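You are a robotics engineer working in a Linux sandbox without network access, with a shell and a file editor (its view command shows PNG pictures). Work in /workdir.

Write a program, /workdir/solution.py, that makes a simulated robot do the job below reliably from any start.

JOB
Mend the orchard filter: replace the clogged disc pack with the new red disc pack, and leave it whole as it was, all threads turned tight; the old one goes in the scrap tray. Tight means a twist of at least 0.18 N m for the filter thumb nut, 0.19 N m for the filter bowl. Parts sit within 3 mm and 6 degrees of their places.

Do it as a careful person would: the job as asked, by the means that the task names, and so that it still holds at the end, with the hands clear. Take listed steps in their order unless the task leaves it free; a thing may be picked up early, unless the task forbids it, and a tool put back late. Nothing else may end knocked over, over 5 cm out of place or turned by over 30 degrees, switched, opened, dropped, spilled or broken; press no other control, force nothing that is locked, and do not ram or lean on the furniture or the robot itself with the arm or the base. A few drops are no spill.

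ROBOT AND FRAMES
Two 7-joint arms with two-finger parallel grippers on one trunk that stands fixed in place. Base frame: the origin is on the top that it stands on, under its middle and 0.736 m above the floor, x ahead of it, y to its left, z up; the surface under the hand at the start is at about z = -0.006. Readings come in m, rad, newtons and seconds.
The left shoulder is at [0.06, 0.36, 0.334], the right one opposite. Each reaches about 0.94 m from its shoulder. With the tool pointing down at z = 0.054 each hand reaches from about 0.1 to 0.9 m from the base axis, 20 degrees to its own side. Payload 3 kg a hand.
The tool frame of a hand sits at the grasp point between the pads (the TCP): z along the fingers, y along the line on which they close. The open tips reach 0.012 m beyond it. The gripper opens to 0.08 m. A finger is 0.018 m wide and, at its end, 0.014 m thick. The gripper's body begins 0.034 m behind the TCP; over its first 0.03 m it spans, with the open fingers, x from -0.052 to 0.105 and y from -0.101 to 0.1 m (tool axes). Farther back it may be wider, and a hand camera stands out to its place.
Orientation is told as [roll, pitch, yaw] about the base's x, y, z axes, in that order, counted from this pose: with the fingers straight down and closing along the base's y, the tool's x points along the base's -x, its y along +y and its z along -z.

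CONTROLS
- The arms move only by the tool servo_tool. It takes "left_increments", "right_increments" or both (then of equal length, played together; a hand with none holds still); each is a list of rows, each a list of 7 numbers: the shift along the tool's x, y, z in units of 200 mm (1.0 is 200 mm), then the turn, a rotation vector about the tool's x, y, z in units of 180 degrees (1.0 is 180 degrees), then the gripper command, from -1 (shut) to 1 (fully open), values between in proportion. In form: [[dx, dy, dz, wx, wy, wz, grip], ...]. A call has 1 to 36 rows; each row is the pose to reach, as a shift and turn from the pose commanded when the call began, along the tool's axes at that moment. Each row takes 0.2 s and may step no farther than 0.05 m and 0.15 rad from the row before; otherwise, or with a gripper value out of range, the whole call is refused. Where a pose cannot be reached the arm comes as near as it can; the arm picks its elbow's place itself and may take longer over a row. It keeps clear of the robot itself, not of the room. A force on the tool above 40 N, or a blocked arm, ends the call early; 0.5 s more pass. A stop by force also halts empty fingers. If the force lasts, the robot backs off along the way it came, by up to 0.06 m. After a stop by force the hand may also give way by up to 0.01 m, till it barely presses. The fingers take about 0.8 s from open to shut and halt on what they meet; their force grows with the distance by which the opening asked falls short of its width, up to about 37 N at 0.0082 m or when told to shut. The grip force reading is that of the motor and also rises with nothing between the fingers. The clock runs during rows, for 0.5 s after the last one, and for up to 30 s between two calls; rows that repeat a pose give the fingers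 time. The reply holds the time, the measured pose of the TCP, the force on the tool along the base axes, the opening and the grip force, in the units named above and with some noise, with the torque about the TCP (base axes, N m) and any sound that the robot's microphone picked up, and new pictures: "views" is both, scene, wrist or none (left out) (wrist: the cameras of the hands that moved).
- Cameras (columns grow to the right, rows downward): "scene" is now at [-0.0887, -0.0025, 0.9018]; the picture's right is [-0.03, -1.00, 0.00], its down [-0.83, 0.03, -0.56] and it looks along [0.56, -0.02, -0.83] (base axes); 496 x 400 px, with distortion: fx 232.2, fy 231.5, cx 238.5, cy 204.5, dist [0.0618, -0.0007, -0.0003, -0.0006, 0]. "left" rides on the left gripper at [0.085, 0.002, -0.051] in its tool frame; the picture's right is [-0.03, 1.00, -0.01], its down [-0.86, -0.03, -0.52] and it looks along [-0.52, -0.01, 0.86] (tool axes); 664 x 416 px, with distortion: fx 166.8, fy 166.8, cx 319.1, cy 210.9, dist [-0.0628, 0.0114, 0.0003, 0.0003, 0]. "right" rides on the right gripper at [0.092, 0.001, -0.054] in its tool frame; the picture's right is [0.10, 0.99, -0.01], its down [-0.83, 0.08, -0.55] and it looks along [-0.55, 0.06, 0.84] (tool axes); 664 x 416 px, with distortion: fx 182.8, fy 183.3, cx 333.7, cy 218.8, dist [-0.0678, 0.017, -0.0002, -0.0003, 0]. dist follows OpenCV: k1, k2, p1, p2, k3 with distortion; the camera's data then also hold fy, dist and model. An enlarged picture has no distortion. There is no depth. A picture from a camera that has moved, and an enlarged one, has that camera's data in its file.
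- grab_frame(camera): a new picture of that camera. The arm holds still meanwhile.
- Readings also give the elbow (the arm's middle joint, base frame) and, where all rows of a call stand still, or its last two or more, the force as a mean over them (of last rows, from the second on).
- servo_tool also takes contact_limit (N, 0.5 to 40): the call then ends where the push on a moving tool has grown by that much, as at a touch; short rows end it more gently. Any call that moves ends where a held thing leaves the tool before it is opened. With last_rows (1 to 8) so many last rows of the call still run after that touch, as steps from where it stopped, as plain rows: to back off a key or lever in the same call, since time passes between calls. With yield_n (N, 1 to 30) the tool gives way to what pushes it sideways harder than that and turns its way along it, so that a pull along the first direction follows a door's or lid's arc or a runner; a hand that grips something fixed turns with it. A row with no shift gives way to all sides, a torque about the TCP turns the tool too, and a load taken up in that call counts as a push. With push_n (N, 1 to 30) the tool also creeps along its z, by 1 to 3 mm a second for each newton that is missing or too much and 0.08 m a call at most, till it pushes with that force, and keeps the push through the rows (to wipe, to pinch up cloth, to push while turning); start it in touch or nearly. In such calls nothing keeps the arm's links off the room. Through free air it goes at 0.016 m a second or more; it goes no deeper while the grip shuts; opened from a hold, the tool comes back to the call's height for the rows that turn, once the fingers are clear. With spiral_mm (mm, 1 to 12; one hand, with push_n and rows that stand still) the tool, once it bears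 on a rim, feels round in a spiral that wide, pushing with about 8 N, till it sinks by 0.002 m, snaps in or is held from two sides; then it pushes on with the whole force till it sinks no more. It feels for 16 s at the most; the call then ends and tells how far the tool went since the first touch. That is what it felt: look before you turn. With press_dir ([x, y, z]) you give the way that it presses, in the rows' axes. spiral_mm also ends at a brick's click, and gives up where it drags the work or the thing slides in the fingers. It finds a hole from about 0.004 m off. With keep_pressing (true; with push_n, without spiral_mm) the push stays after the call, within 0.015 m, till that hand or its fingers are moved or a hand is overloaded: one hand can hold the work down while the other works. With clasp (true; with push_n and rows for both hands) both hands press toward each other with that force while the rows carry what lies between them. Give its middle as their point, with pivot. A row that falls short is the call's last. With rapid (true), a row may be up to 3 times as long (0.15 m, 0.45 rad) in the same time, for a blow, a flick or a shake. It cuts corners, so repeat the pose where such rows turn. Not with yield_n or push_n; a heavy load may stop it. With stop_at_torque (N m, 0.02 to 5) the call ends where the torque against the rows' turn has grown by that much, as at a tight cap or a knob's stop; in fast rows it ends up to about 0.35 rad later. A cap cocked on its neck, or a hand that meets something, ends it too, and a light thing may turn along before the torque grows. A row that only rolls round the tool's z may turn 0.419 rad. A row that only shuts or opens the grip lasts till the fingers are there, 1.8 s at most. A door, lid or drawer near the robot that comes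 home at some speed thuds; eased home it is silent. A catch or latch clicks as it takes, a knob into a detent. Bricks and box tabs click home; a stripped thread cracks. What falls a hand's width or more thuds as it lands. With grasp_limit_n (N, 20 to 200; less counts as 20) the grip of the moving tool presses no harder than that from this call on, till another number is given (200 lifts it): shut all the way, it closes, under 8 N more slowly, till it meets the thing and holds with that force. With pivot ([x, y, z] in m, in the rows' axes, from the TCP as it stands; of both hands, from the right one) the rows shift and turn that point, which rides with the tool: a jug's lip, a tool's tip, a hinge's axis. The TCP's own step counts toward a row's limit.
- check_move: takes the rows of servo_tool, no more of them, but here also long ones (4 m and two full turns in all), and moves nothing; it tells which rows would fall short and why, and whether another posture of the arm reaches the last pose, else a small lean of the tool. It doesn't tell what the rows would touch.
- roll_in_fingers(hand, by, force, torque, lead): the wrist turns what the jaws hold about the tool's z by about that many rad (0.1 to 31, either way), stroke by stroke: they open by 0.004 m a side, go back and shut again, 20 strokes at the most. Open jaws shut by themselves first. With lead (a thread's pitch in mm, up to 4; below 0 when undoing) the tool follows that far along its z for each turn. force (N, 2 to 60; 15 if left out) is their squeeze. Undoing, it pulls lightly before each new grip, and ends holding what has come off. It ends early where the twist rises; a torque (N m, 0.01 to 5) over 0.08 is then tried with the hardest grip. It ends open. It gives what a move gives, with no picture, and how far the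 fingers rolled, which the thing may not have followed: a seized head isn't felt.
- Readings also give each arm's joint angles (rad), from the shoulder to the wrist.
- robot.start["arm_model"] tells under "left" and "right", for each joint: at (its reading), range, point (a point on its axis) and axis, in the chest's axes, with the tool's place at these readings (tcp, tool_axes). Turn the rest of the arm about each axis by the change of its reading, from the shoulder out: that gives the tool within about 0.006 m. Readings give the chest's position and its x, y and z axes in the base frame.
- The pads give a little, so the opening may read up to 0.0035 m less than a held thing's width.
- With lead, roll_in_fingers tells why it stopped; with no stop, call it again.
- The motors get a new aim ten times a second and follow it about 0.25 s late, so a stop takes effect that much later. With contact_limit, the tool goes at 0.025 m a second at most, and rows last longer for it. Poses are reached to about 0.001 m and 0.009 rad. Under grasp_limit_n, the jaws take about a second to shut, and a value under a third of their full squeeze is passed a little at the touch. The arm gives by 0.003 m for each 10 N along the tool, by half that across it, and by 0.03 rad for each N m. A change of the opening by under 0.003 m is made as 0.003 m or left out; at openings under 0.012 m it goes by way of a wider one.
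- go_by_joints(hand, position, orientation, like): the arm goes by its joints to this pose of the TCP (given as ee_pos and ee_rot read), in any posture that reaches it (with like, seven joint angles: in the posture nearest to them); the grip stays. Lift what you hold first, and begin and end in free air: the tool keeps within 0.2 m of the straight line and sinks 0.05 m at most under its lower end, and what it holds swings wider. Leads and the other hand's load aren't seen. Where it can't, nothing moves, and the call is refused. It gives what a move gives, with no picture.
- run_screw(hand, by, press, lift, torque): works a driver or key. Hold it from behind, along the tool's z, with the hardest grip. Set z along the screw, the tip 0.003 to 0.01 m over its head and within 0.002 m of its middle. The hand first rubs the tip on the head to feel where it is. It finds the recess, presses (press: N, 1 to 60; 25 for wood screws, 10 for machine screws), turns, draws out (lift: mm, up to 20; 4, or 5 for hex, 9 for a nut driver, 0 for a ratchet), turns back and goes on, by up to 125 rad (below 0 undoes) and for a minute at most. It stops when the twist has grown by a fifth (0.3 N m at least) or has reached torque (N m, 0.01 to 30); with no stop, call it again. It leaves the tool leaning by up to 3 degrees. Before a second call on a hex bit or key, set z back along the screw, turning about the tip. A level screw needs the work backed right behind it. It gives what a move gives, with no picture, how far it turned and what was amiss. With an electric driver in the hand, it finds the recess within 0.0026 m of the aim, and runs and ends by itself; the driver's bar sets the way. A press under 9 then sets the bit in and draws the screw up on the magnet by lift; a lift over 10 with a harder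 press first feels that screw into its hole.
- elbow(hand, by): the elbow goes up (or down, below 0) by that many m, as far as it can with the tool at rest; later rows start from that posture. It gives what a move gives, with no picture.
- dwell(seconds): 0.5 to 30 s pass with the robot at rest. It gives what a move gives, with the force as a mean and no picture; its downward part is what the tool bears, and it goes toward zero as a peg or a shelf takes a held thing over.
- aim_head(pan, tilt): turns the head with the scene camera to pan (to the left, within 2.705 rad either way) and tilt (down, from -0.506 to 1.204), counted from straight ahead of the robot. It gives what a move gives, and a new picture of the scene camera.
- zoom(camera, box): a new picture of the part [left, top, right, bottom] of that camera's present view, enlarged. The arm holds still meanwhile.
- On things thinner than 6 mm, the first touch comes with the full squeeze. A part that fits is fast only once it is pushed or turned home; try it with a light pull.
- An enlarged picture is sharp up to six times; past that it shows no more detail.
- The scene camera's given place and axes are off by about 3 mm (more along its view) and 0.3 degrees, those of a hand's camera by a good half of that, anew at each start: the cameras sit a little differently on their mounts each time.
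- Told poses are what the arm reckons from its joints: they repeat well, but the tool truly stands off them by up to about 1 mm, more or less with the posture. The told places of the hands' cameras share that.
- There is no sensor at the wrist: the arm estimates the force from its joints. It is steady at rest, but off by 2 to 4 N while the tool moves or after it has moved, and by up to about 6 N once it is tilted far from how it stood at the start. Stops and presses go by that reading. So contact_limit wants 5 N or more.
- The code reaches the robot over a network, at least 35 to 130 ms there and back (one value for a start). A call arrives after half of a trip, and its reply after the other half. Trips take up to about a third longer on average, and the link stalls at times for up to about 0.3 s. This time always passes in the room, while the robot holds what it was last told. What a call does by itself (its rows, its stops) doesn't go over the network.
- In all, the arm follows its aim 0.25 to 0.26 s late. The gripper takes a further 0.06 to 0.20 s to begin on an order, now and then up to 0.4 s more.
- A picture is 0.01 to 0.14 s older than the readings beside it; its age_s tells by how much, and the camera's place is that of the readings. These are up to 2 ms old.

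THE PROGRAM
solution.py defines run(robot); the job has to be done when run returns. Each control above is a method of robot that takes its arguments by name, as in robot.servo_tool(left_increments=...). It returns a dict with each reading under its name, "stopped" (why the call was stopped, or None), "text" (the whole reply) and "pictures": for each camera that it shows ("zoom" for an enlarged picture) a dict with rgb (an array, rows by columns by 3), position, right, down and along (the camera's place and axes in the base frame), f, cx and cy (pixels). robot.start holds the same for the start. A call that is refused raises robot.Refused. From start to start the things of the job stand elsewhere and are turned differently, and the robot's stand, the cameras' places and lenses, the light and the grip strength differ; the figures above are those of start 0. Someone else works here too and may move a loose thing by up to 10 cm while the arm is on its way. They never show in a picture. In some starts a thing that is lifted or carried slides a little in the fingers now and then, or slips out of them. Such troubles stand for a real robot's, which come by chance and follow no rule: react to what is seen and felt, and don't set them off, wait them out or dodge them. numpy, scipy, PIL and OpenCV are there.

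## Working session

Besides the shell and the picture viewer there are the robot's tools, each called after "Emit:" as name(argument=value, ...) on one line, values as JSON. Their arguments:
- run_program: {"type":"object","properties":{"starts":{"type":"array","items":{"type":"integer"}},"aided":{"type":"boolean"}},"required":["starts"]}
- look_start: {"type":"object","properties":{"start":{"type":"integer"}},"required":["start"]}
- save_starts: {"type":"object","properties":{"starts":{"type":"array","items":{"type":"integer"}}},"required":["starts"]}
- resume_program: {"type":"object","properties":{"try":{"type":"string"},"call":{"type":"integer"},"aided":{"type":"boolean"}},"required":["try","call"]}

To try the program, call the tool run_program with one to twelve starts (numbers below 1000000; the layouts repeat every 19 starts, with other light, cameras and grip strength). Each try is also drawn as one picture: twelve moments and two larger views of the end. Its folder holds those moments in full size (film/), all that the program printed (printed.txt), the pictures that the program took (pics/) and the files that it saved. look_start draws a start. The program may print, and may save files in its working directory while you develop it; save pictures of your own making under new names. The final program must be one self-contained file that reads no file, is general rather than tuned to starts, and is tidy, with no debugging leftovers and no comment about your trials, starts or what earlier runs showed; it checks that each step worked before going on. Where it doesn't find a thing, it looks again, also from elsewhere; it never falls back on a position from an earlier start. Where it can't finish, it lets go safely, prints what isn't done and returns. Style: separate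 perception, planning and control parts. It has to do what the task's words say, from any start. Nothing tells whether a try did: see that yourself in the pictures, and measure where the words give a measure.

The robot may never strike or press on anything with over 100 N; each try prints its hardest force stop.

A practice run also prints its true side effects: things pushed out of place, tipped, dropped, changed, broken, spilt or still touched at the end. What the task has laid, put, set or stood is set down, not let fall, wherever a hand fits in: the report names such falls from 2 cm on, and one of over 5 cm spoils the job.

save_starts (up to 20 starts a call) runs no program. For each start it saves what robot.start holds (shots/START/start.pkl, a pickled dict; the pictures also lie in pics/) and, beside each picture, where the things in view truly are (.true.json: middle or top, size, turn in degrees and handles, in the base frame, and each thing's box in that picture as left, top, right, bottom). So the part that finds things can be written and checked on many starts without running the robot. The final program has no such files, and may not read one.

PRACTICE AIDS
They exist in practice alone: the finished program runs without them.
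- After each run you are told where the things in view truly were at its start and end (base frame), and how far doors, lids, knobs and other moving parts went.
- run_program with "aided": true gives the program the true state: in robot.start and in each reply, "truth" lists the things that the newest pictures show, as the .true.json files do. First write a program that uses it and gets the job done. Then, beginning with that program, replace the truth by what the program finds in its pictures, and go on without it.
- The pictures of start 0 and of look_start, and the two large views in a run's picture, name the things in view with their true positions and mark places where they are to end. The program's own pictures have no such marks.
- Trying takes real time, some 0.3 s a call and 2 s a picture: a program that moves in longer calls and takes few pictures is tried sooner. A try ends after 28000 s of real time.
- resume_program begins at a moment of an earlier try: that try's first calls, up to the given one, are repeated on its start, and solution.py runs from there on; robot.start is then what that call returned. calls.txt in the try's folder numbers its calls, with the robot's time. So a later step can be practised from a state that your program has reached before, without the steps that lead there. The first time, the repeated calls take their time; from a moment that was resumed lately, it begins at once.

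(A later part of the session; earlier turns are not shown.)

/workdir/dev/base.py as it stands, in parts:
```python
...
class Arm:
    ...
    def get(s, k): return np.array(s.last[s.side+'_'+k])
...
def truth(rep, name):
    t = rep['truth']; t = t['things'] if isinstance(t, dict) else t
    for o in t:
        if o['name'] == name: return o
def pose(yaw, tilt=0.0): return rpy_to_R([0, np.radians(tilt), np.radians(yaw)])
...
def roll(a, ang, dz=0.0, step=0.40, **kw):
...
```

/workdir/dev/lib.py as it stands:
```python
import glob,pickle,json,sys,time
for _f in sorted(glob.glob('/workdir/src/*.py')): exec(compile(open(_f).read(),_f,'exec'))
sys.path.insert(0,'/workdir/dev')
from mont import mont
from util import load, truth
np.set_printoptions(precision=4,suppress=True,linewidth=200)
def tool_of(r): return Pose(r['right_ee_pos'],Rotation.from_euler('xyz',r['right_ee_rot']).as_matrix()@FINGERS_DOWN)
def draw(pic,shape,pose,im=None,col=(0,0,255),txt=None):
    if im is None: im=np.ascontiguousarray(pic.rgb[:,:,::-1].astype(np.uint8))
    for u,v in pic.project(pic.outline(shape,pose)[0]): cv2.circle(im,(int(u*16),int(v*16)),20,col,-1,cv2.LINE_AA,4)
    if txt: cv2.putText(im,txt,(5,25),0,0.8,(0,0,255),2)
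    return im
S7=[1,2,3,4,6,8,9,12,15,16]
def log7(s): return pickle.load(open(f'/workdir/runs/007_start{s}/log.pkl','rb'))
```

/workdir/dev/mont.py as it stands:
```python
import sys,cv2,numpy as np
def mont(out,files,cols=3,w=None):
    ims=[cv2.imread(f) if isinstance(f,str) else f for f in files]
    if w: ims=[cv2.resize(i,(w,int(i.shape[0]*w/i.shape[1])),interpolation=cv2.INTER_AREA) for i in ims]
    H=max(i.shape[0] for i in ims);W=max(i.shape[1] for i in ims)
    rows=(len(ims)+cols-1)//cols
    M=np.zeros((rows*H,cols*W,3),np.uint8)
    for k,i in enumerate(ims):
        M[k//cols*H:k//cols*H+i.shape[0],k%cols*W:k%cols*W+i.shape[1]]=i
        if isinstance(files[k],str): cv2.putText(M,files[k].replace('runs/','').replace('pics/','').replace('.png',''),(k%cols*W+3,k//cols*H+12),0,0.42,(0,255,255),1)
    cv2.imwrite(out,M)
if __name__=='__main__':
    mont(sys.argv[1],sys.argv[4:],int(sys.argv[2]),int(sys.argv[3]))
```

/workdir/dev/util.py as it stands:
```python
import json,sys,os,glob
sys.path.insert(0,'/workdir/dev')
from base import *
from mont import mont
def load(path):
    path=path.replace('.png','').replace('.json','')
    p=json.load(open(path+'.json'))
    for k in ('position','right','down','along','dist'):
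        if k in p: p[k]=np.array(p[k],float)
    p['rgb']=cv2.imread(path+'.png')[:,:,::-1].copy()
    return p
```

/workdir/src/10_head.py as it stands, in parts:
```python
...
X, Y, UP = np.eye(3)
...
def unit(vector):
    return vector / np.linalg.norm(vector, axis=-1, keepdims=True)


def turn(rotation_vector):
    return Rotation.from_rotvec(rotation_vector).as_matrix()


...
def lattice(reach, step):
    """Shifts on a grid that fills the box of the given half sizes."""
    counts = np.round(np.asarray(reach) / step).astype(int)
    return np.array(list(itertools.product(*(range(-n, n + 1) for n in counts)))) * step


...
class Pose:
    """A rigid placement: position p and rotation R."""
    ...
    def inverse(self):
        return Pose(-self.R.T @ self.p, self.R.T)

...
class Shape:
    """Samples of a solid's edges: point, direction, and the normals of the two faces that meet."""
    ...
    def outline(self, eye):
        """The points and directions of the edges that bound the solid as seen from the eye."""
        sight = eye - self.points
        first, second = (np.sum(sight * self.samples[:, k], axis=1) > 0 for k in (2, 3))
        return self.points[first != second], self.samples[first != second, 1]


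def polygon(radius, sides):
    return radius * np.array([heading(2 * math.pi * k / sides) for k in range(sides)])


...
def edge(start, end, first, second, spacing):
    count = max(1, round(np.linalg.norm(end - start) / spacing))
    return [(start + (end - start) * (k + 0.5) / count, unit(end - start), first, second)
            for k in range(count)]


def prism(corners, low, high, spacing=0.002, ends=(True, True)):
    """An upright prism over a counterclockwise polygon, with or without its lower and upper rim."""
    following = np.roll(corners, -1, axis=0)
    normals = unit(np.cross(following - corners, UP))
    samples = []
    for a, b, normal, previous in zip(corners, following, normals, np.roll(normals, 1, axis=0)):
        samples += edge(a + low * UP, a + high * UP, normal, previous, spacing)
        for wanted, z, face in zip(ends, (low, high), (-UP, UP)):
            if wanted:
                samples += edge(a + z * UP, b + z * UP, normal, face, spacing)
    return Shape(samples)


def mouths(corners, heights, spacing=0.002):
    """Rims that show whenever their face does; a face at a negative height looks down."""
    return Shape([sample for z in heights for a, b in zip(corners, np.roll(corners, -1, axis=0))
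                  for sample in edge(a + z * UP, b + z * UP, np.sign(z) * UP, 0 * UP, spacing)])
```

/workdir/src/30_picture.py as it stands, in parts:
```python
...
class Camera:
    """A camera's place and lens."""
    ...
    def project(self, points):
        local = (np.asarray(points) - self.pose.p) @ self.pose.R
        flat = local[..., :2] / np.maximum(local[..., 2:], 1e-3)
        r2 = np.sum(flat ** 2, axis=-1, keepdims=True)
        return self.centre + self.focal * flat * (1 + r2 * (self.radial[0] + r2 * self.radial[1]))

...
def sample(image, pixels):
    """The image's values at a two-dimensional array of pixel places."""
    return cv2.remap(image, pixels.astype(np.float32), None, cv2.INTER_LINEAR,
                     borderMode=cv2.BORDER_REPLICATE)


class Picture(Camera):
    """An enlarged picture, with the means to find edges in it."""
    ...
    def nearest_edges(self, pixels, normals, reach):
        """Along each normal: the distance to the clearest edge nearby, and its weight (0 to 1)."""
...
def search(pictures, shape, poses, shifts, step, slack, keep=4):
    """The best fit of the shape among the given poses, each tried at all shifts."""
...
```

View /workdir/my/a.png

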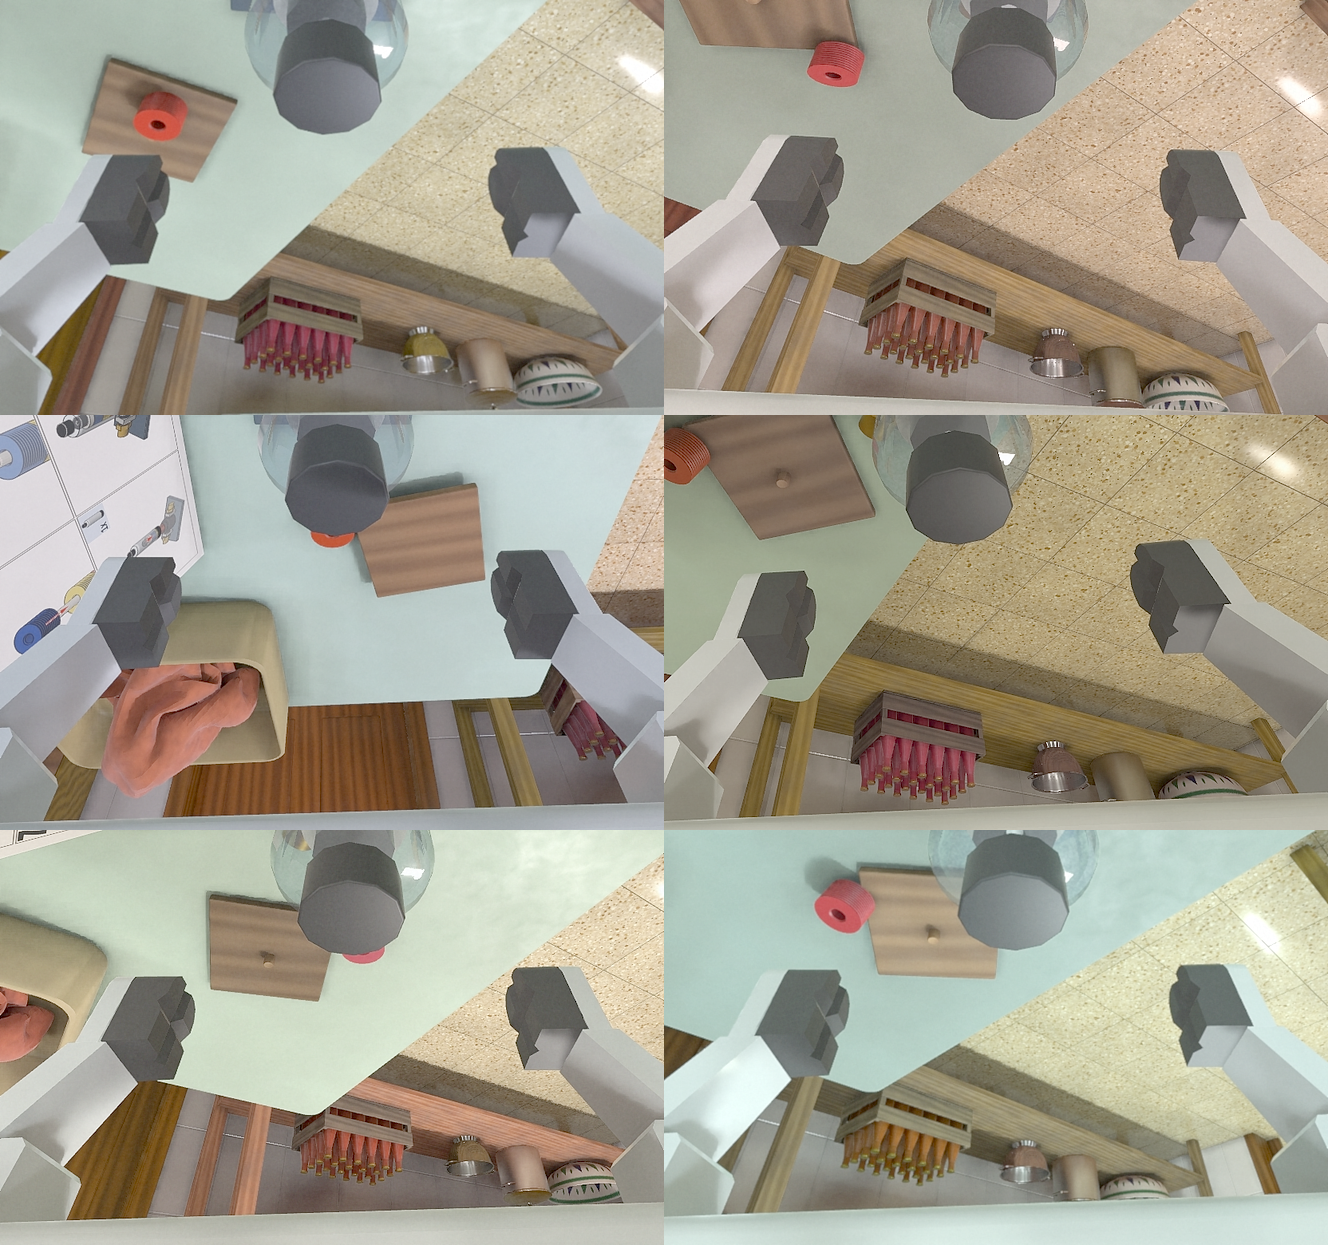

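```bash
cd /workdir/dev && cat > t1.py <<'E'
from lib import *
D={}
for s in S7:
    L=log7(s); B=truth(L['start'],'filter bowl'); K=np.array([*B['centre'][:2],B['foot_top_z'][1]])
    mount=tool_of(L['start']).inverse()@Camera(L['start']['pictures']['right']).pose
    D[s]=(K,mount,[Picture(L[f'knob{k}']['pictures']['zoom']) for k in range(4)])
ims=[]
for R,c in ((0.016,0.0),(0.016,0.0005),(0.016,0.001)):
  knob=prism(polygon(R,12),-0.018,-c,ends=(False,True))+mouths(polygon(R-c,12),[1e-6])
  out=[]
  for s in S7:
    K,mount,pics=D[s]
    for k in range(4):
        pic=pics[k]
        f=search([pic],knob,[Pose(K,turn(UP*a)) for a in np.arange(4)*np.pi/24],lattice([.006,.006,.006],.001),.001,[.01,.01,.01,0,0,.3],keep=2)
        T=pic.pose@mount.inverse()
        out.append([*(T.R.T@(f.pose.p-K))*1000,f.support])
        if s==2 and k in (0,3): ims.append(draw(pic,knob,f.pose))
  out=np.array(out).reshape(10,4,4); print(R,c); print(out.mean(0)); print(out.std(0))
mont('/workdir/my/a.png',ims,2)
E
python3 t1.py
```

```text
0.016 0.0
[[-0.4016 -0.0431  0.2825  0.9176]
 [-0.9876  0.2271  0.5449  0.9192]
 [-0.5832  0.463   0.3603  0.9276]
 [-0.761   0.2873 -0.0333  0.9791]]
[[0.882  1.2476 1.2381 0.0131]
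 [0.8804 1.2081 1.5281 0.0525]
 [0.9709 1.2088 1.4199 0.0186]
 [0.8622 1.1612 1.3052 0.0111]]
0.016 0.0005
[[-0.3076 -0.0129 -0.294   0.9111]
 [-0.6633  0.2055 -0.1956  0.9017]
 [ 0.612   0.4695 -1.0756  0.8494]
 [ 0.12    0.3036 -0.8833  0.7905]]
[[1.0009 1.2509 1.2513 0.0179]
 [0.989  1.1786 1.4574 0.0267]
 [1.2665 1.1946 1.4288 0.0448]
 [1.2868 1.1472 1.3297 0.0649]]
0.016 0.001
[[ 1.9549 -0.0245 -2.5713  0.7758]
 [ 1.3087  0.2399 -2.229   0.7884]
 [ 1.3567  0.4758 -2.144   0.7469]
 [ 0.9459  0.3413 -1.4393  0.7847]]
[[1.1157 1.2943 1.4878 0.0772]
 [0.9116 1.1871 1.3797 0.0556]
 [0.7353 1.215  1.2029 0.0471]
 [0.9268 1.1464 1.3589 0.0491]]
```

View /workdir/my/a.png

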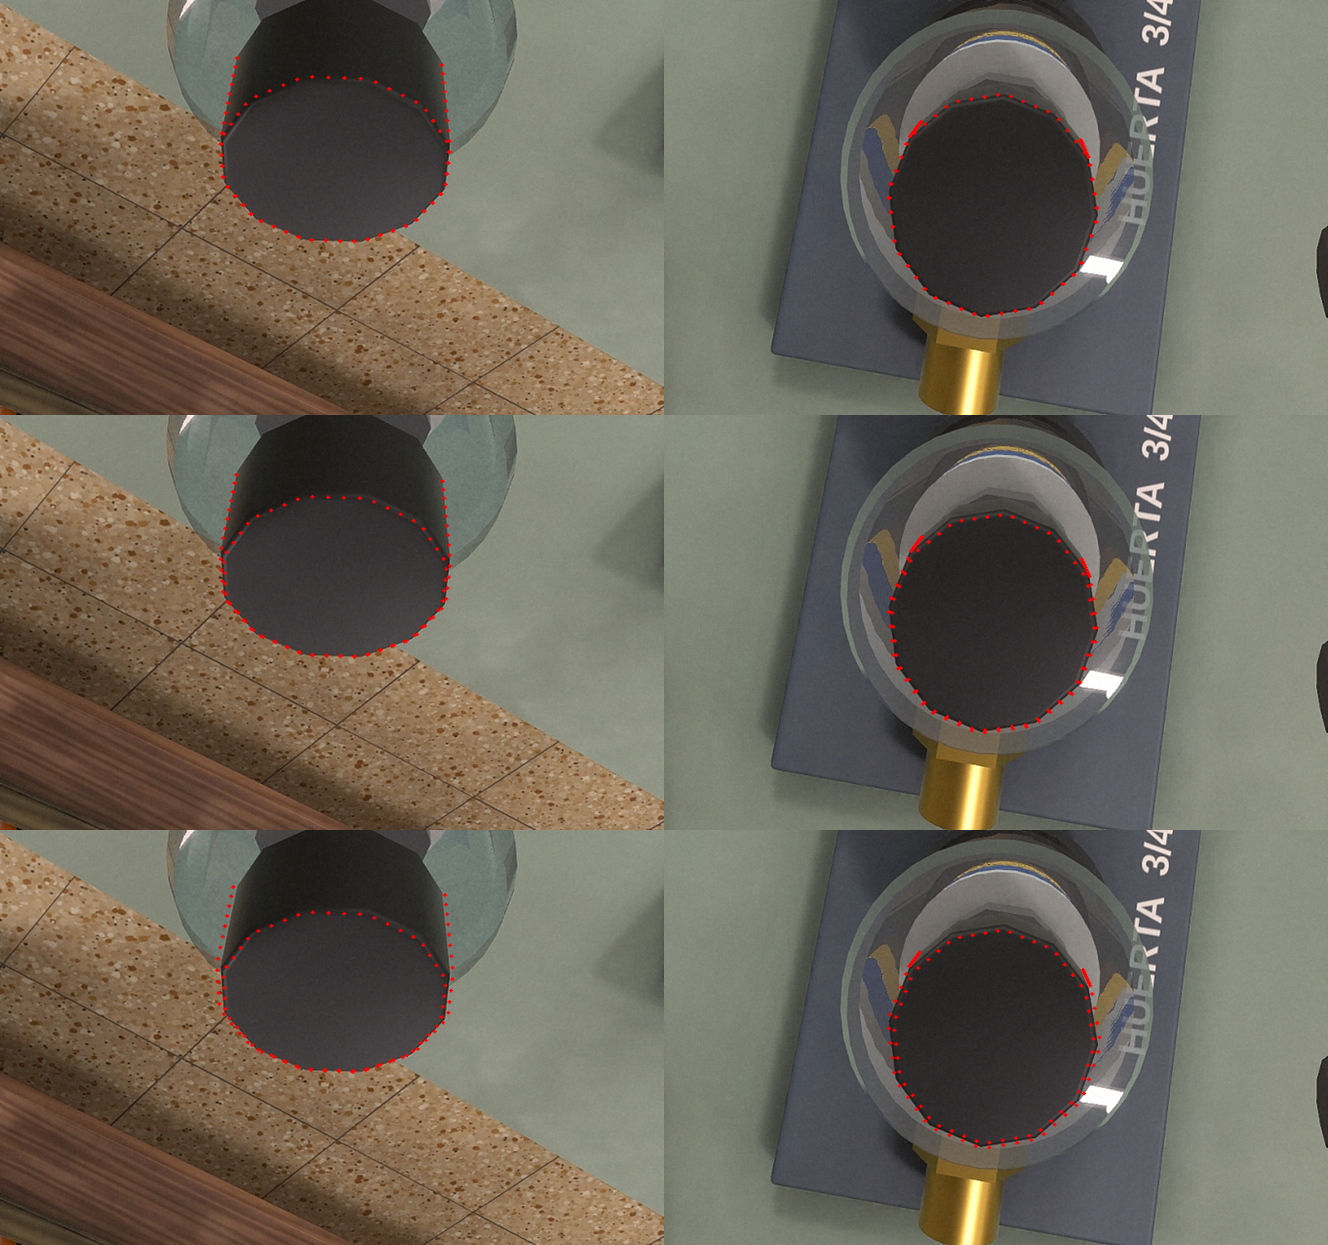

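```bash
cd /workdir/dev && cat > t3.py <<'E'
from lib import *
ims=[]
# rectify onto plane x=0.009 in tool frame
ys=np.arange(-0.062,0.062,0.0001); zs=np.arange(0.018,-0.024,-0.0001)
for s in S7[:4]:
    L=log7(s); p=Picture(L['fing1']['pictures']['zoom'])
    mount=tool_of(L['start']).inverse()@Camera(L['start']['pictures']['right']).pose
    T=p.pose@mount.inverse()
    Z,Yy=np.meshgrid(zs,ys,indexing='ij')
    G=np.dstack([np.full_like(Z,0.009),Yy,Z])
    im=sample(p.rgb,p.project(T@G))[:,:,::-1]
    im=np.ascontiguousarray((255*(im/255.)**0.6).astype(np.uint8))
    for y in np.arange(-60,61,5):
        for z in np.arange(-20,16,5): cv2.circle(im,(int((y+62)*10),int((18-z)*10)),3 if (z==0 and y%20==0) else 1,(0,0,255),-1)
    ims.append(im); print(mount.p, L['start']['right_grip_width'])
mont('/workdir/my/a.png',ims,1)
E
python3 t3.py
```

```text
[ 0.0871 -0.0008 -0.051 ] 0.0801
[ 0.0901  0.0033 -0.0525] 0.08
[ 0.0884 -0.0002 -0.0517] 0.0801
[ 0.0899 -0.0028 -0.0535] 0.0799
```

View /workdir/my/a.png

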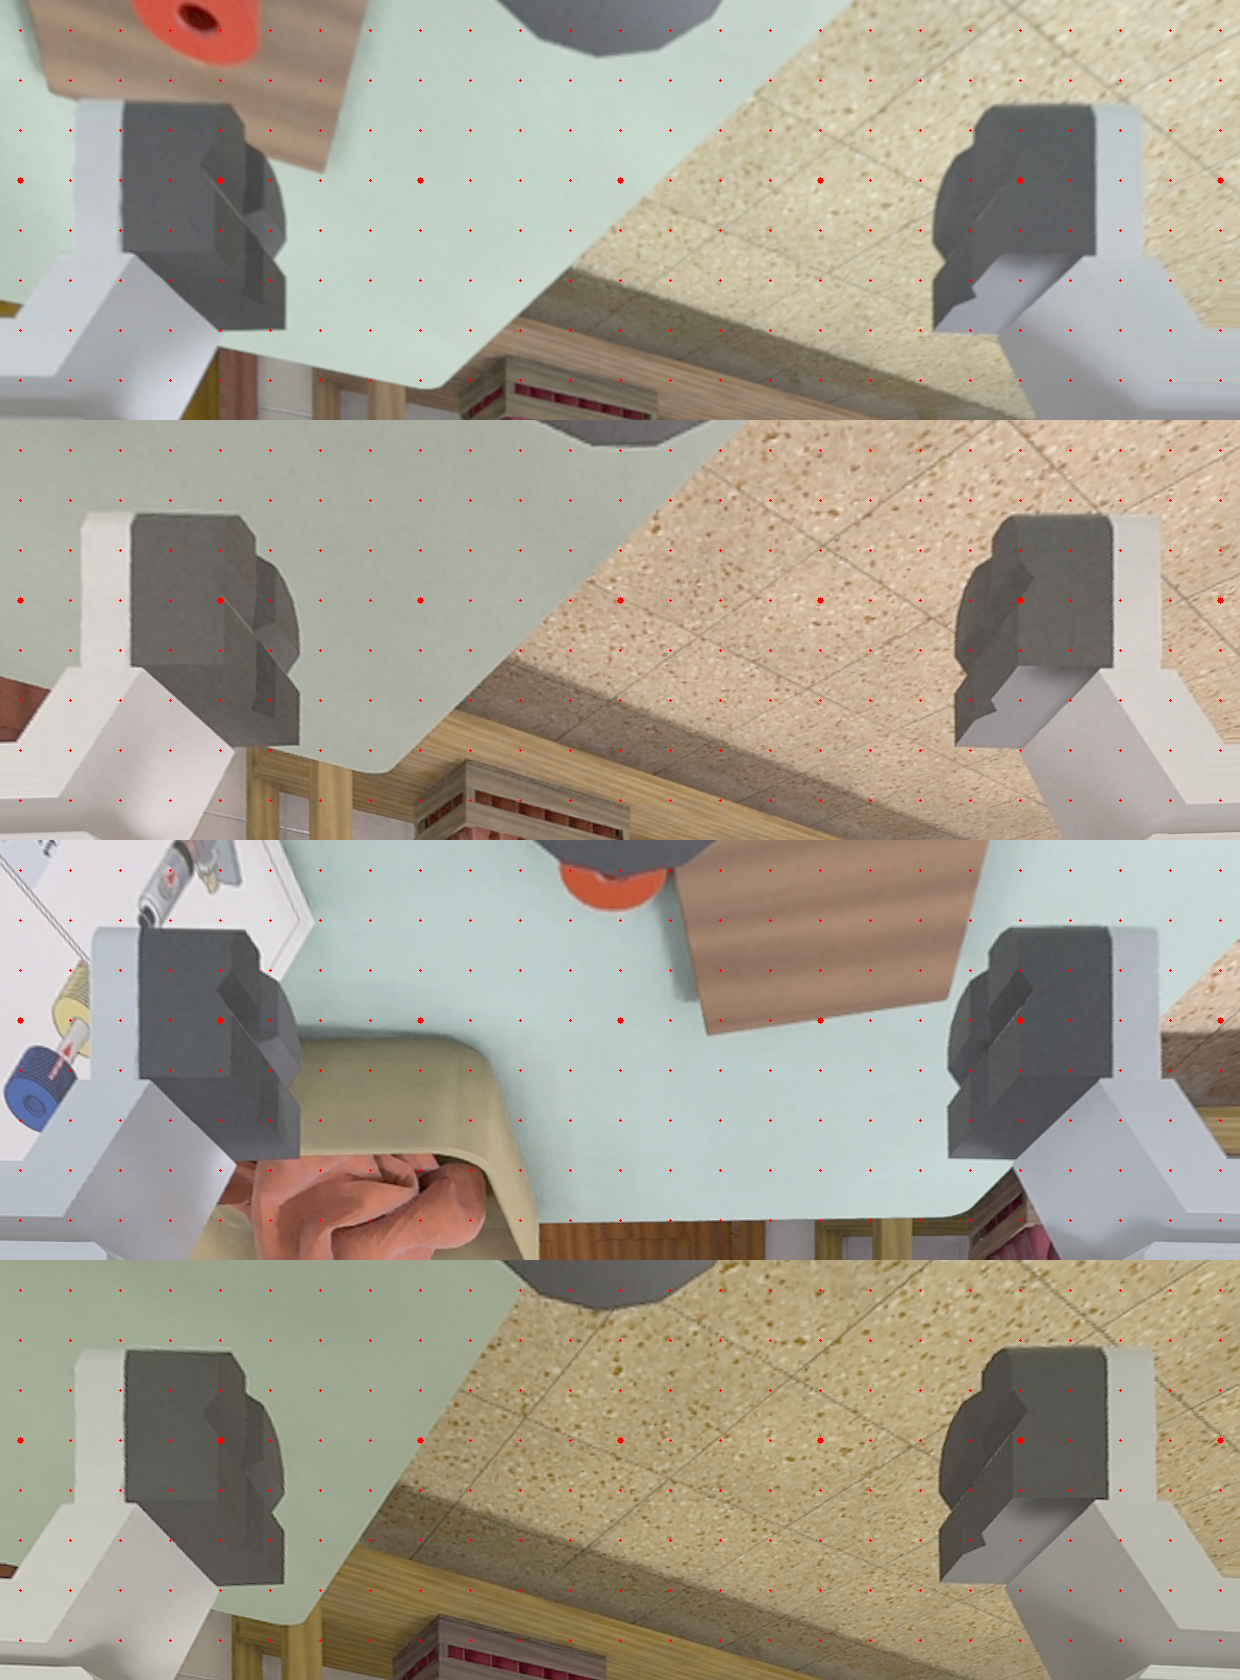

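```bash
cd /workdir && python3 - <<'E'
s=open('src/10_head.py').read()
i=s.index('def prism(')
s=s[:i]+'''def solid(layers, spacing=0.002):
    """The solid that spans a rising series of level, counterclockwise polygons."""
    layers = np.asarray(layers)
    ahead = np.roll(layers, -1, axis=1)
    walls = unit(np.cross((ahead - layers)[:-1], np.diff(layers, axis=0)))
    lid = np.broadcast_to(UP, walls[:1].shape)
    faces = np.concatenate([-lid, walls, lid])
    rims = (layers, ahead, faces[:-1], faces[1:])
    ribs = (layers[:-1], layers[1:], walls, np.roll(walls, 1, axis=1))
    return Shape([sample for group in (rims, ribs)
                  for ends_and_faces in zip(*(array.reshape(-1, 3) for array in group))
                  for sample in edge(*ends_and_faces, spacing)])


def turned(profile, sides, spacing=0.002):
    """A solid with a regular polygon for its section, from rising pairs of radius and height."""
    return solid([polygon(radius, sides) + z * UP for radius, z in profile], spacing)


def drawn(corners, face, spacing=0.002, closed=True):
    """A line on a face, which shows whenever that face does."""
    corners = np.asarray(corners)
    pairs = zip(corners, np.roll(corners, -1, axis=0) if closed else corners[1:])
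    return Shape([sample for a, b in pairs for sample in edge(a, b, face, 0 * UP, spacing)])


'''
open('src/10_head.py','w').write(s)
E
cd dev && cat > t3.py <<'E'
from lib import *
def pads(q):
    yo,zt,zr,yi=q
    sh=None
    for s in (-1,1):
        for a,b in (((.009,yo,-.005),(.009,yo,.007)),((.009,.040,zt),(.009,.048,zt)),((-.009,.0405,zr),(-.009,.0465,zr)),((-.009,yi,-.006),(-.009,yi,-.002))):
            d=drawn(np.array([a,b])*[1,s,1],X,0.001,False); sh=d if sh is None else sh+d
    return sh
D={}
for s in S7:
    L=log7(s); B=truth(L['start'],'filter bowl'); K=np.array([*B['centre'][:2],B['foot_top_z'][1]])
    mount=tool_of(L['start']).inverse()@Camera(L['start']['pictures']['right']).pose
    D[s]=(K,mount,[Picture(L[f'knob{k}']['pictures']['zoom']) for k in range(4)],Picture(L['fing1']['pictures']['zoom']))
q=np.array([.049,.0085,-.0065,.0397])
for it in range(3):
    sh=pads(q); Fs={}; G=[]
    for s in S7:
        K,mount,pics,p=D[s]; T=p.pose@mount.inverse()
        f=search([p],sh,[T],lattice([.004]*3,.001),.001,[.003]*3+[.004]*3,keep=2)
        Fs[s]=T.inverse()@f.pose
        pts,n=p.outline(sh,f.pose); px=p.project(pts); gap,w=p.nearest_edges(px,n,3)
        G.append(gap)
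        if it==2: print(s,Fs[s].p*1000,np.degrees(Rotation.from_matrix(Fs[s].R).as_rotvec()),round(f.support,2))
        J=[]
        for k in range(4):
            J.append(np.sum((p.project(f.pose@pads(q+1e-5*np.eye(4)[k]).points)-px)*n,1)/1e-5)
        G[-1]=np.linalg.lstsq(np.array(J).T*w[:,None],gap*w,rcond=None)[0]
    q=q+np.mean(G,0); print(q*1000,np.std(G,0)*1000)
print('mean',np.mean([F.p for F in Fs.values()],0)*1000)
for c in (0.0004,0.0008):
  knob=turned([(.016-c,-.018),(.016,-.018+c),(.016,-c),(.016-c,0)],12)
  out=[];ims=[]
  for s in S7:
    K,mount,pics,_=D[s]; P=[];Rs=[];S=[]
    for k in range(4):
        pic=pics[k]; old=pic.pose; T=old@mount.inverse(); pic.pose=T@Fs[s].inverse()@mount
        f=search([pic],knob,[Pose(K,turn(UP*a)) for a in np.arange(4)*np.pi/24],lattice([.004]*3,.001),.001,[.01,.01,.01,0,0,.3],keep=2)
        P.append(f.pose.p); Rs.append(T.R); S.append(f.support)
        if k==0: ims.append(draw(pic,knob,f.pose))
        pic.pose=old
    m=np.mean(P[:3],0)
    A=np.vstack([np.hstack([np.eye(2),R[:2,:2]]) for R in Rs[:3]]); b=np.concatenate([(p-K)[:2] for p in P[:3]])
    x=np.linalg.lstsq(A,b,rcond=None)[0]
    out.append([*x*1000,np.abs(A@x-b).max()*1000,(m-K)[2]*1000,*(Rs[3].T@(P[3]-m))*1000,*S])
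  out=np.array(out); print(out); print(out.mean(0))
mont('/workdir/my/a.png',ims[:6],2)
E
python3 t3.py
```

```text
[49.0013  8.4102 -6.3868 39.914 ] [0.0049 0.0353 0.0434 0.0555]
[49.0009  8.3927 -6.3674 39.9222] [0.0047 0.025  0.0311 0.0325]
1 [-0.4019 -1.1859 -0.3291] [-0.1573  0.0059  0.0086] 0.97
2 [0.2689 0.1321 0.0191] [-0.0875 -0.025  -0.0081] 0.98
3 [-0.4539  0.4635  1.2483] [ 0.065  -0.0136 -0.0934] 0.99
4 [ 0.3087 -0.4962  0.5441] [ 0.1056 -0.0206 -0.1141] 0.98
6 [-0.2668  1.2852  1.1934] [ 0.093  -0.0526 -0.1326] 0.97
8 [0.5802 0.6864 2.5895] [ 0.1588 -0.0004 -0.1293] 0.98
9 [-0.946   0.6515  1.1716] [-0.0504 -0.0004  0.0265] 0.94
12 [1.7366 1.4989 0.0152] [-0.0495  0.0207  0.0163] 0.98
15 [2.1894 2.4229 1.138 ] [-0.1878 -0.0084  0.0334] 0.97
16 [ 0.7061 -1.9055 -1.8253] [ 0.1172 -0.0699 -0.1485] 0.97
[48.9991  8.3909 -6.3639 39.9198] [0.0054 0.0257 0.0372 0.0344]
mean [0.3721 0.3553 0.5765]
[[ 0.375   0.3173 -0.4697 -0.3023  0.1734  1.5556 -1.351  -0.2462  0.3664  0.9696  0.9893  0.9823  0.9413]
 [-0.5207 -0.4033 -0.3227  0.2438  0.2349 -0.3222 -1.2851  0.2461 -0.2     0.9105  0.9017  0.9826  0.9116]
 [ 0.0304 -0.3823 -0.3249 -0.184   0.1749  0.557  -1.188   0.0408  0.1171  0.9744  0.9308  0.9821  0.9371]
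 [ 0.7295 -0.9248 -0.6047 -0.1447  0.1345  1.605  -1.2717  0.4327 -0.2507  0.787   0.84    0.7884  0.9202]
 [ 0.2331 -0.2938  0.0032 -0.1815  0.0826  0.9627 -0.7916  0.0517 -0.0246  0.8607  0.8638  0.8753  0.9706]
 [ 0.0108  0.4154 -0.5383 -0.1907  0.2323  1.1339 -1.03   -0.0819 -0.1175  0.772   0.7667  0.7736  0.9702]
 [-0.0197  0.0397 -0.4762 -0.1203  0.2101  0.8552 -1.0928 -0.0915  0.1692  0.7984  0.81    0.9856  0.9407]
 [ 0.484   0.091  -0.6173 -0.3242  0.0648  0.3663 -1.3442 -0.3052  0.1698  0.7858  0.7811  0.7729  0.9651]
 [ 0.4794 -0.1918 -0.365  -0.4816  0.0769  0.9017 -1.2207 -0.3551  0.2907  0.798   0.7438  0.8663  0.9195]
 [ 0.2806 -0.2685 -0.2644  0.1432  0.0813  1.4899 -1.5476 -0.3438  0.4523  0.8878  0.8858  0.9378  0.9016]]
[ 0.2083 -0.1601 -0.398  -0.1542  0.1466  0.9105 -1.2123 -0.0652  0.0973  0.8544  0.8513  0.8947  0.9378]
[[ 0.3749  0.277   0.3444 -0.2701  0.1952  2.5329 -1.8686 -0.2036  0.5592  0.8892  0.8942  0.8816  0.9203]
 [-0.3691 -0.3539  0.1971  0.2091  0.1982  0.4412 -1.6077  0.1403 -0.0319  0.8267  0.8306  0.8872  0.8821]
 [ 0.0061 -0.2788  0.3983 -0.2189  0.2931  1.5444 -1.8416 -0.0398  0.2494  0.8426  0.8294  0.8793  0.924 ]
 [ 0.7006 -0.9346 -0.6632 -0.1399  0.1284  1.935  -1.1601  0.4528 -0.3207  0.7446  0.7672  0.742   0.9057]
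 [ 0.2467 -0.3144  0.036  -0.1755  0.1322  1.3504 -0.731   0.0585 -0.0459  0.8122  0.7592  0.8076  0.9568]
 [ 0.0217  0.4195 -0.5056 -0.1931  0.2293  1.5238 -0.963  -0.0869 -0.1559  0.7518  0.7467  0.7514  0.9644]
 [ 0.2037  0.2422 -0.2312 -0.2595  0.5061  1.4076 -1.1915 -0.3271  0.2214  0.7544  0.7553  0.8921  0.9324]
 [ 0.4173  0.0343 -0.7118 -0.274   0.1463  0.675  -1.2154 -0.2445  0.0987  0.7514  0.746   0.7149  0.9565]
 [ 0.5309 -0.2247 -0.4085 -0.4807  0.0935  1.2116 -1.0967 -0.3471  0.2793  0.7538  0.6976  0.7885  0.9067]
 [ 0.5216 -0.0569  0.214  -0.0216  0.3927  2.2116 -1.8808 -0.5953  0.5707  0.786   0.8109  0.8089  0.8929]]
[ 0.2654 -0.119  -0.133  -0.1824  0.2315  1.4833 -1.3556 -0.1193  0.1424  0.7913  0.7837  0.8154  0.9242]
```

View /workdir/my/a.png

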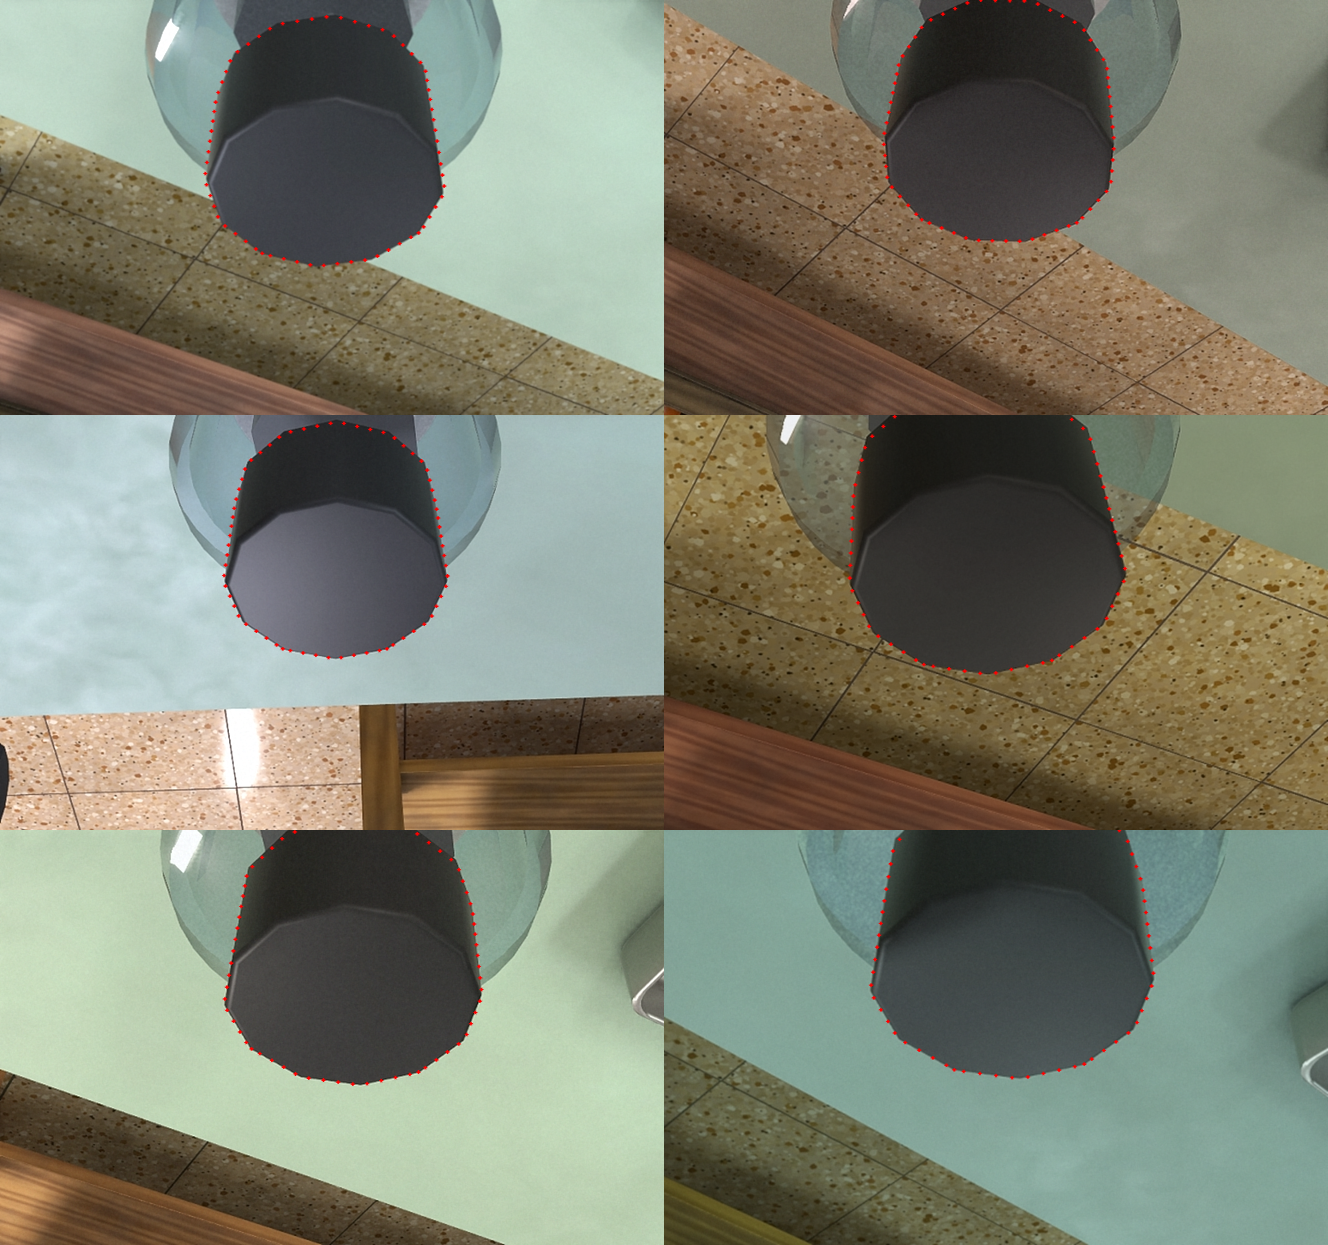

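```bash
cd /workdir && ls runs/006_start0/pics | grep -E "064|074|104|108|111" ; ls runs/011_start0/pics | head -30; python3 dev/mont.py my/a.png 3 560 runs/005_start0/pics/047*.png runs/006_start0/pics/{064,074,104,108,111}*.png runs/008_start0/pics/{127,145,179,191}*.png
```

```text
064_zoom.json
064_zoom.png
074_zoom.json
074_zoom.png
104_zoom.json
104_zoom.png
108_zoom.json
108_zoom.png
111_zoom.json
111_zoom.png
276_left.json
276_left.png
277_zoom.json
277_zoom.png
281_zoom.json
281_zoom.png
286_zoom.json
286_zoom.png
290_zoom.json
290_zoom.png
295_right.json
295_right.png
296_zoom.json
296_zoom.png
302_zoom.json
302_zoom.png
304_zoom.json
304_zoom.png
307_zoom.json
307_zoom.png
312_zoom.json
312_zoom.png
317_zoom.json
317_zoom.png
322_zoom.json
322_zoom.png
324_zoom.json
324_zoom.png
332_zoom.json
332_zoom.png
```

View /workdir/my/a.png

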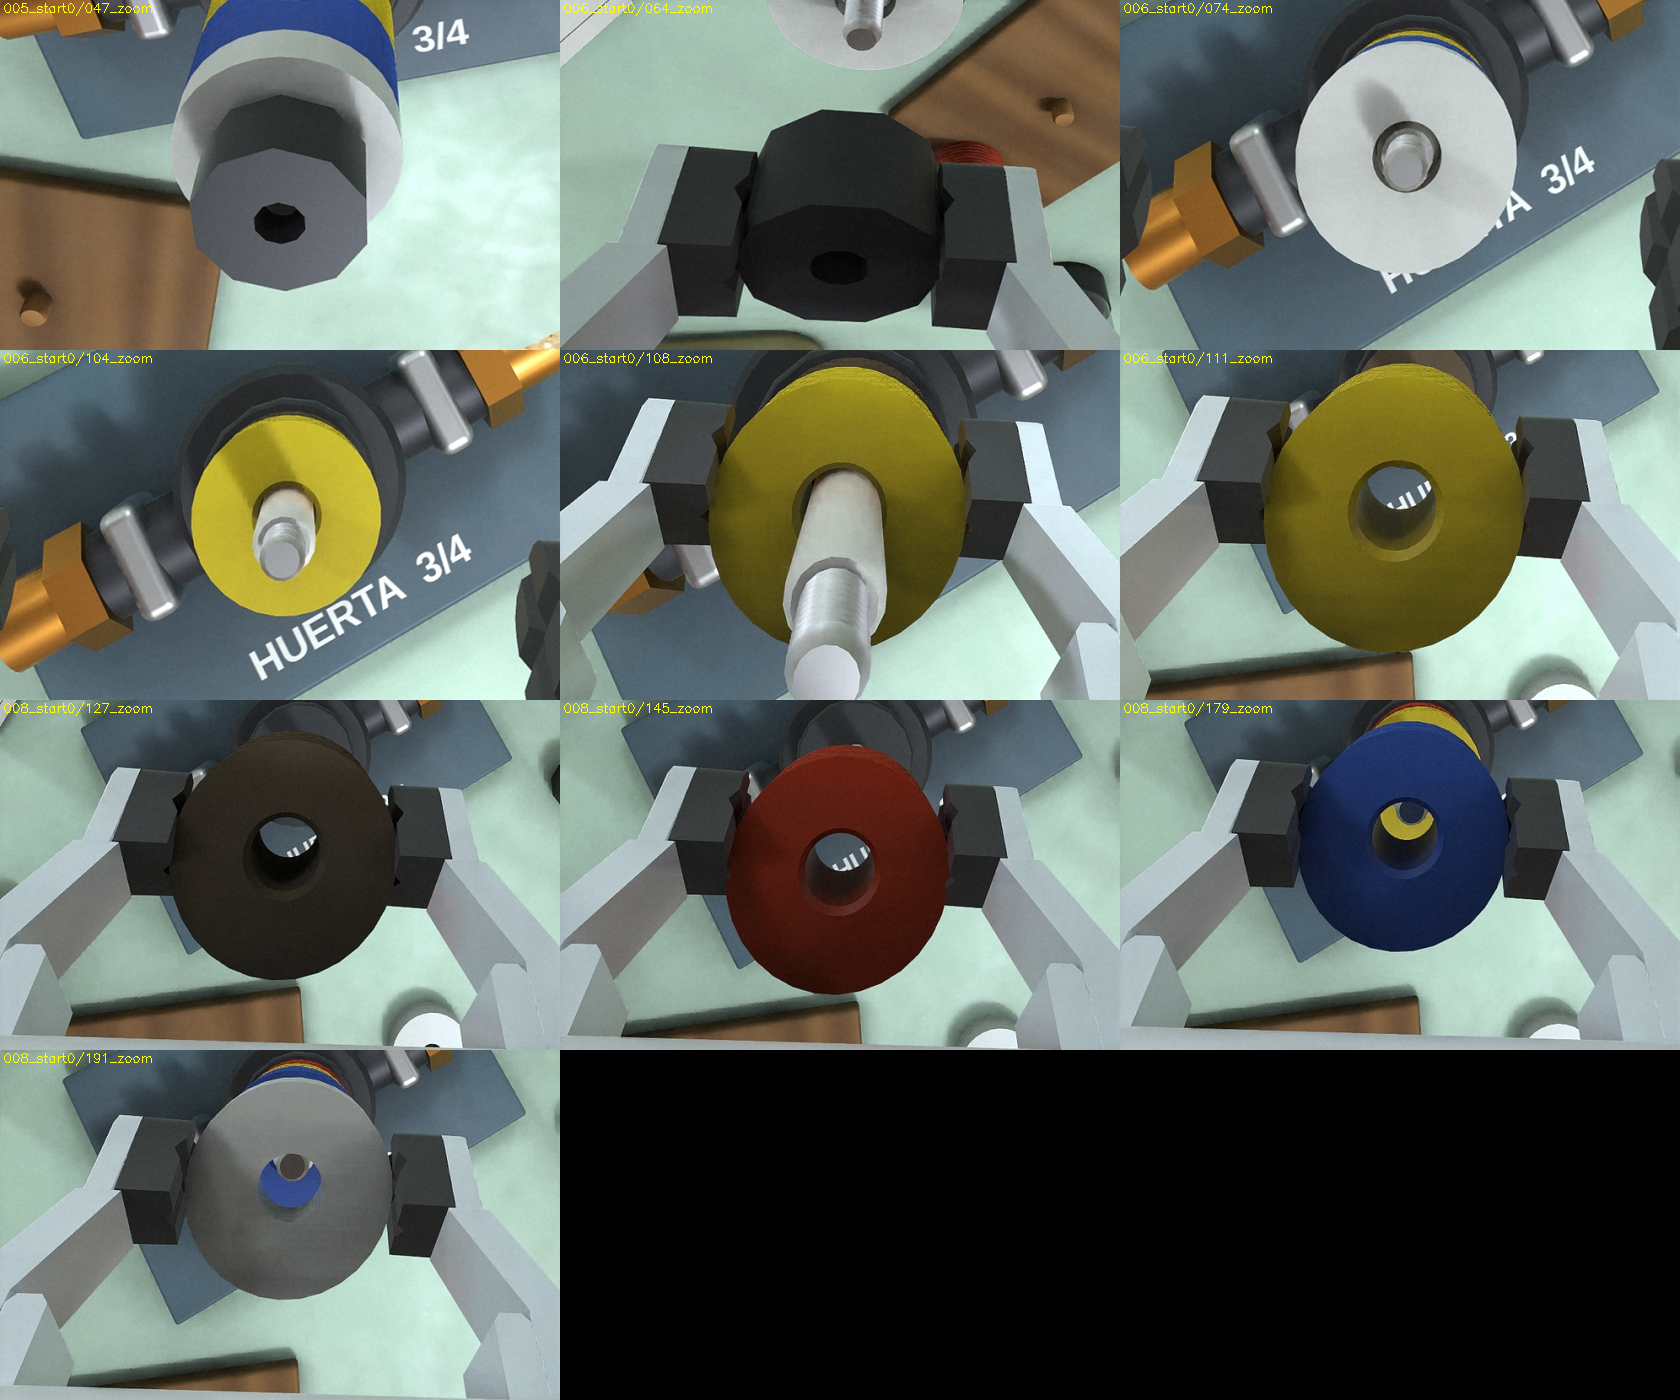

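```bash
cd /workdir && ls shots/0 shots/0/pics; python3 - <<'E'
import json,glob
for s in range(20):
    T={}
    for f in glob.glob(f'shots/{s}/pics/*.true.json'):
        t=json.load(open(f)); t=t['things'] if isinstance(t,dict) else t
        for o in t: T[o['name']]=o
    z=T['filter head']['foot_top_z'][0]
    g=lambda n:(T[n].get('centre',T[n].get('top'))[:2],T[n]['yaw'],T[n].get('tilt'))
    print(s,z,'H',g('filter head')[:2],'R',g('red disc pack'),'B',g('filter spares board'),'T',g('filter scrap')[:2],[round(T[n]['foot_top_z'][1]-z,3) for n in ('clogged disc pack','yellow disc pack','blue disc pack','filter thumb nut','filter bowl') if n in T])
print(T.keys())
E
```

```text
shots/0:
pics
start.pkl

shots/0/pics:
000_left.json
000_left.png
000_left.true.json
000_right.json
000_right.png
000_right.true.json
000_scene.json
000_scene.png
000_scene.true.json
0 -0.006 H ([0.483, -0.097], 63.0) R ([0.483, -0.333], 76.0, 0) B ([0.538, -0.293], 39.0, 0) T ([0.532, 0.11], 92.0) [0.09, 0.112, 0.134, 0.163, 0.195]
1 -0.001 H ([0.49, -0.037], 129.0) R ([0.525, -0.292], 100.0, 0) B ([0.536, -0.327], 107.0, 0) T ([0.405, 0.178], 92.0) [0.09, 0.112, 0.134, 0.162, 0.197]Traceback (most recent call last):
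  File "<stdin>", line 9, in <module>
  File "<stdin>", line 8, in <lambda>
KeyError: 'filter spares board'
```

Emit:
save_starts(starts=[20,21,22,23,24,25,26,27,28,29,30,31,32,33,34,35,36,37,38,39])

```text
shots/20: start.pkl, pics/000_scene.true.json, pics/000_right.true.json, pics/000_left.true.json
shots/21: start.pkl, pics/000_scene.true.json, pics/000_right.true.json, pics/000_left.true.json
shots/22: start.pkl, pics/000_scene.true.json, pics/000_right.true.json, pics/000_left.true.json
shots/23: start.pkl, pics/000_scene.true.json, pics/000_right.true.json, pics/000_left.true.json
shots/24: start.pkl, pics/000_scene.true.json, pics/000_right.true.json, pics/000_left.true.json
shots/25: start.pkl, pics/000_scene.true.json, pics/000_right.true.json, pics/000_left.true.json
shots/26: start.pkl, pics/000_scene.true.json, pics/000_right.true.json, pics/000_left.true.json
shots/27: start.pkl, pics/000_scene.true.json, pics/000_right.true.json, pics/000_left.true.json
shots/28: start.pkl, pics/000_scene.true.json, pics/000_right.true.json, pics/000_left.true.json
shots/29: start.pkl, pics/000_scene.true.json, pics/000_right.true.json, pics/000_left.true.json
shots/30: start.pkl, pics/000_scene.true.json, pics/000_right.true.json, pics/000_left.true.json
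shots/31: start.pkl, pics/000_scene.true.json, pics/000_right.true.json, pics/000_left.true.json
shots/32: start.pkl, pics/000_scene.true.json, pics/000_right.true.json, pics/000_left.true.json
shots/33: start.pkl, pics/000_scene.true.json, pics/000_right.true.json, pics/000_left.true.json
shots/34: start.pkl, pics/000_scene.true.json, pics/000_right.true.json, pics/000_left.true.json
shots/35: start.pkl, pics/000_scene.true.json, pics/000_right.true.json, pics/000_left.true.json
shots/36: start.pkl, pics/000_scene.true.json, pics/000_right.true.json, pics/000_left.true.json
shots/37: start.pkl, pics/000_scene.true.json, pics/000_right.true.json, pics/000_left.true.json
shots/38: start.pkl, pics/000_scene.true.json, pics/000_right.true.json, pics/000_left.true.json
shots/39: start.pkl, pics/000_scene.true.json, pics/000_right.true.json, pics/000_left.true.json
```

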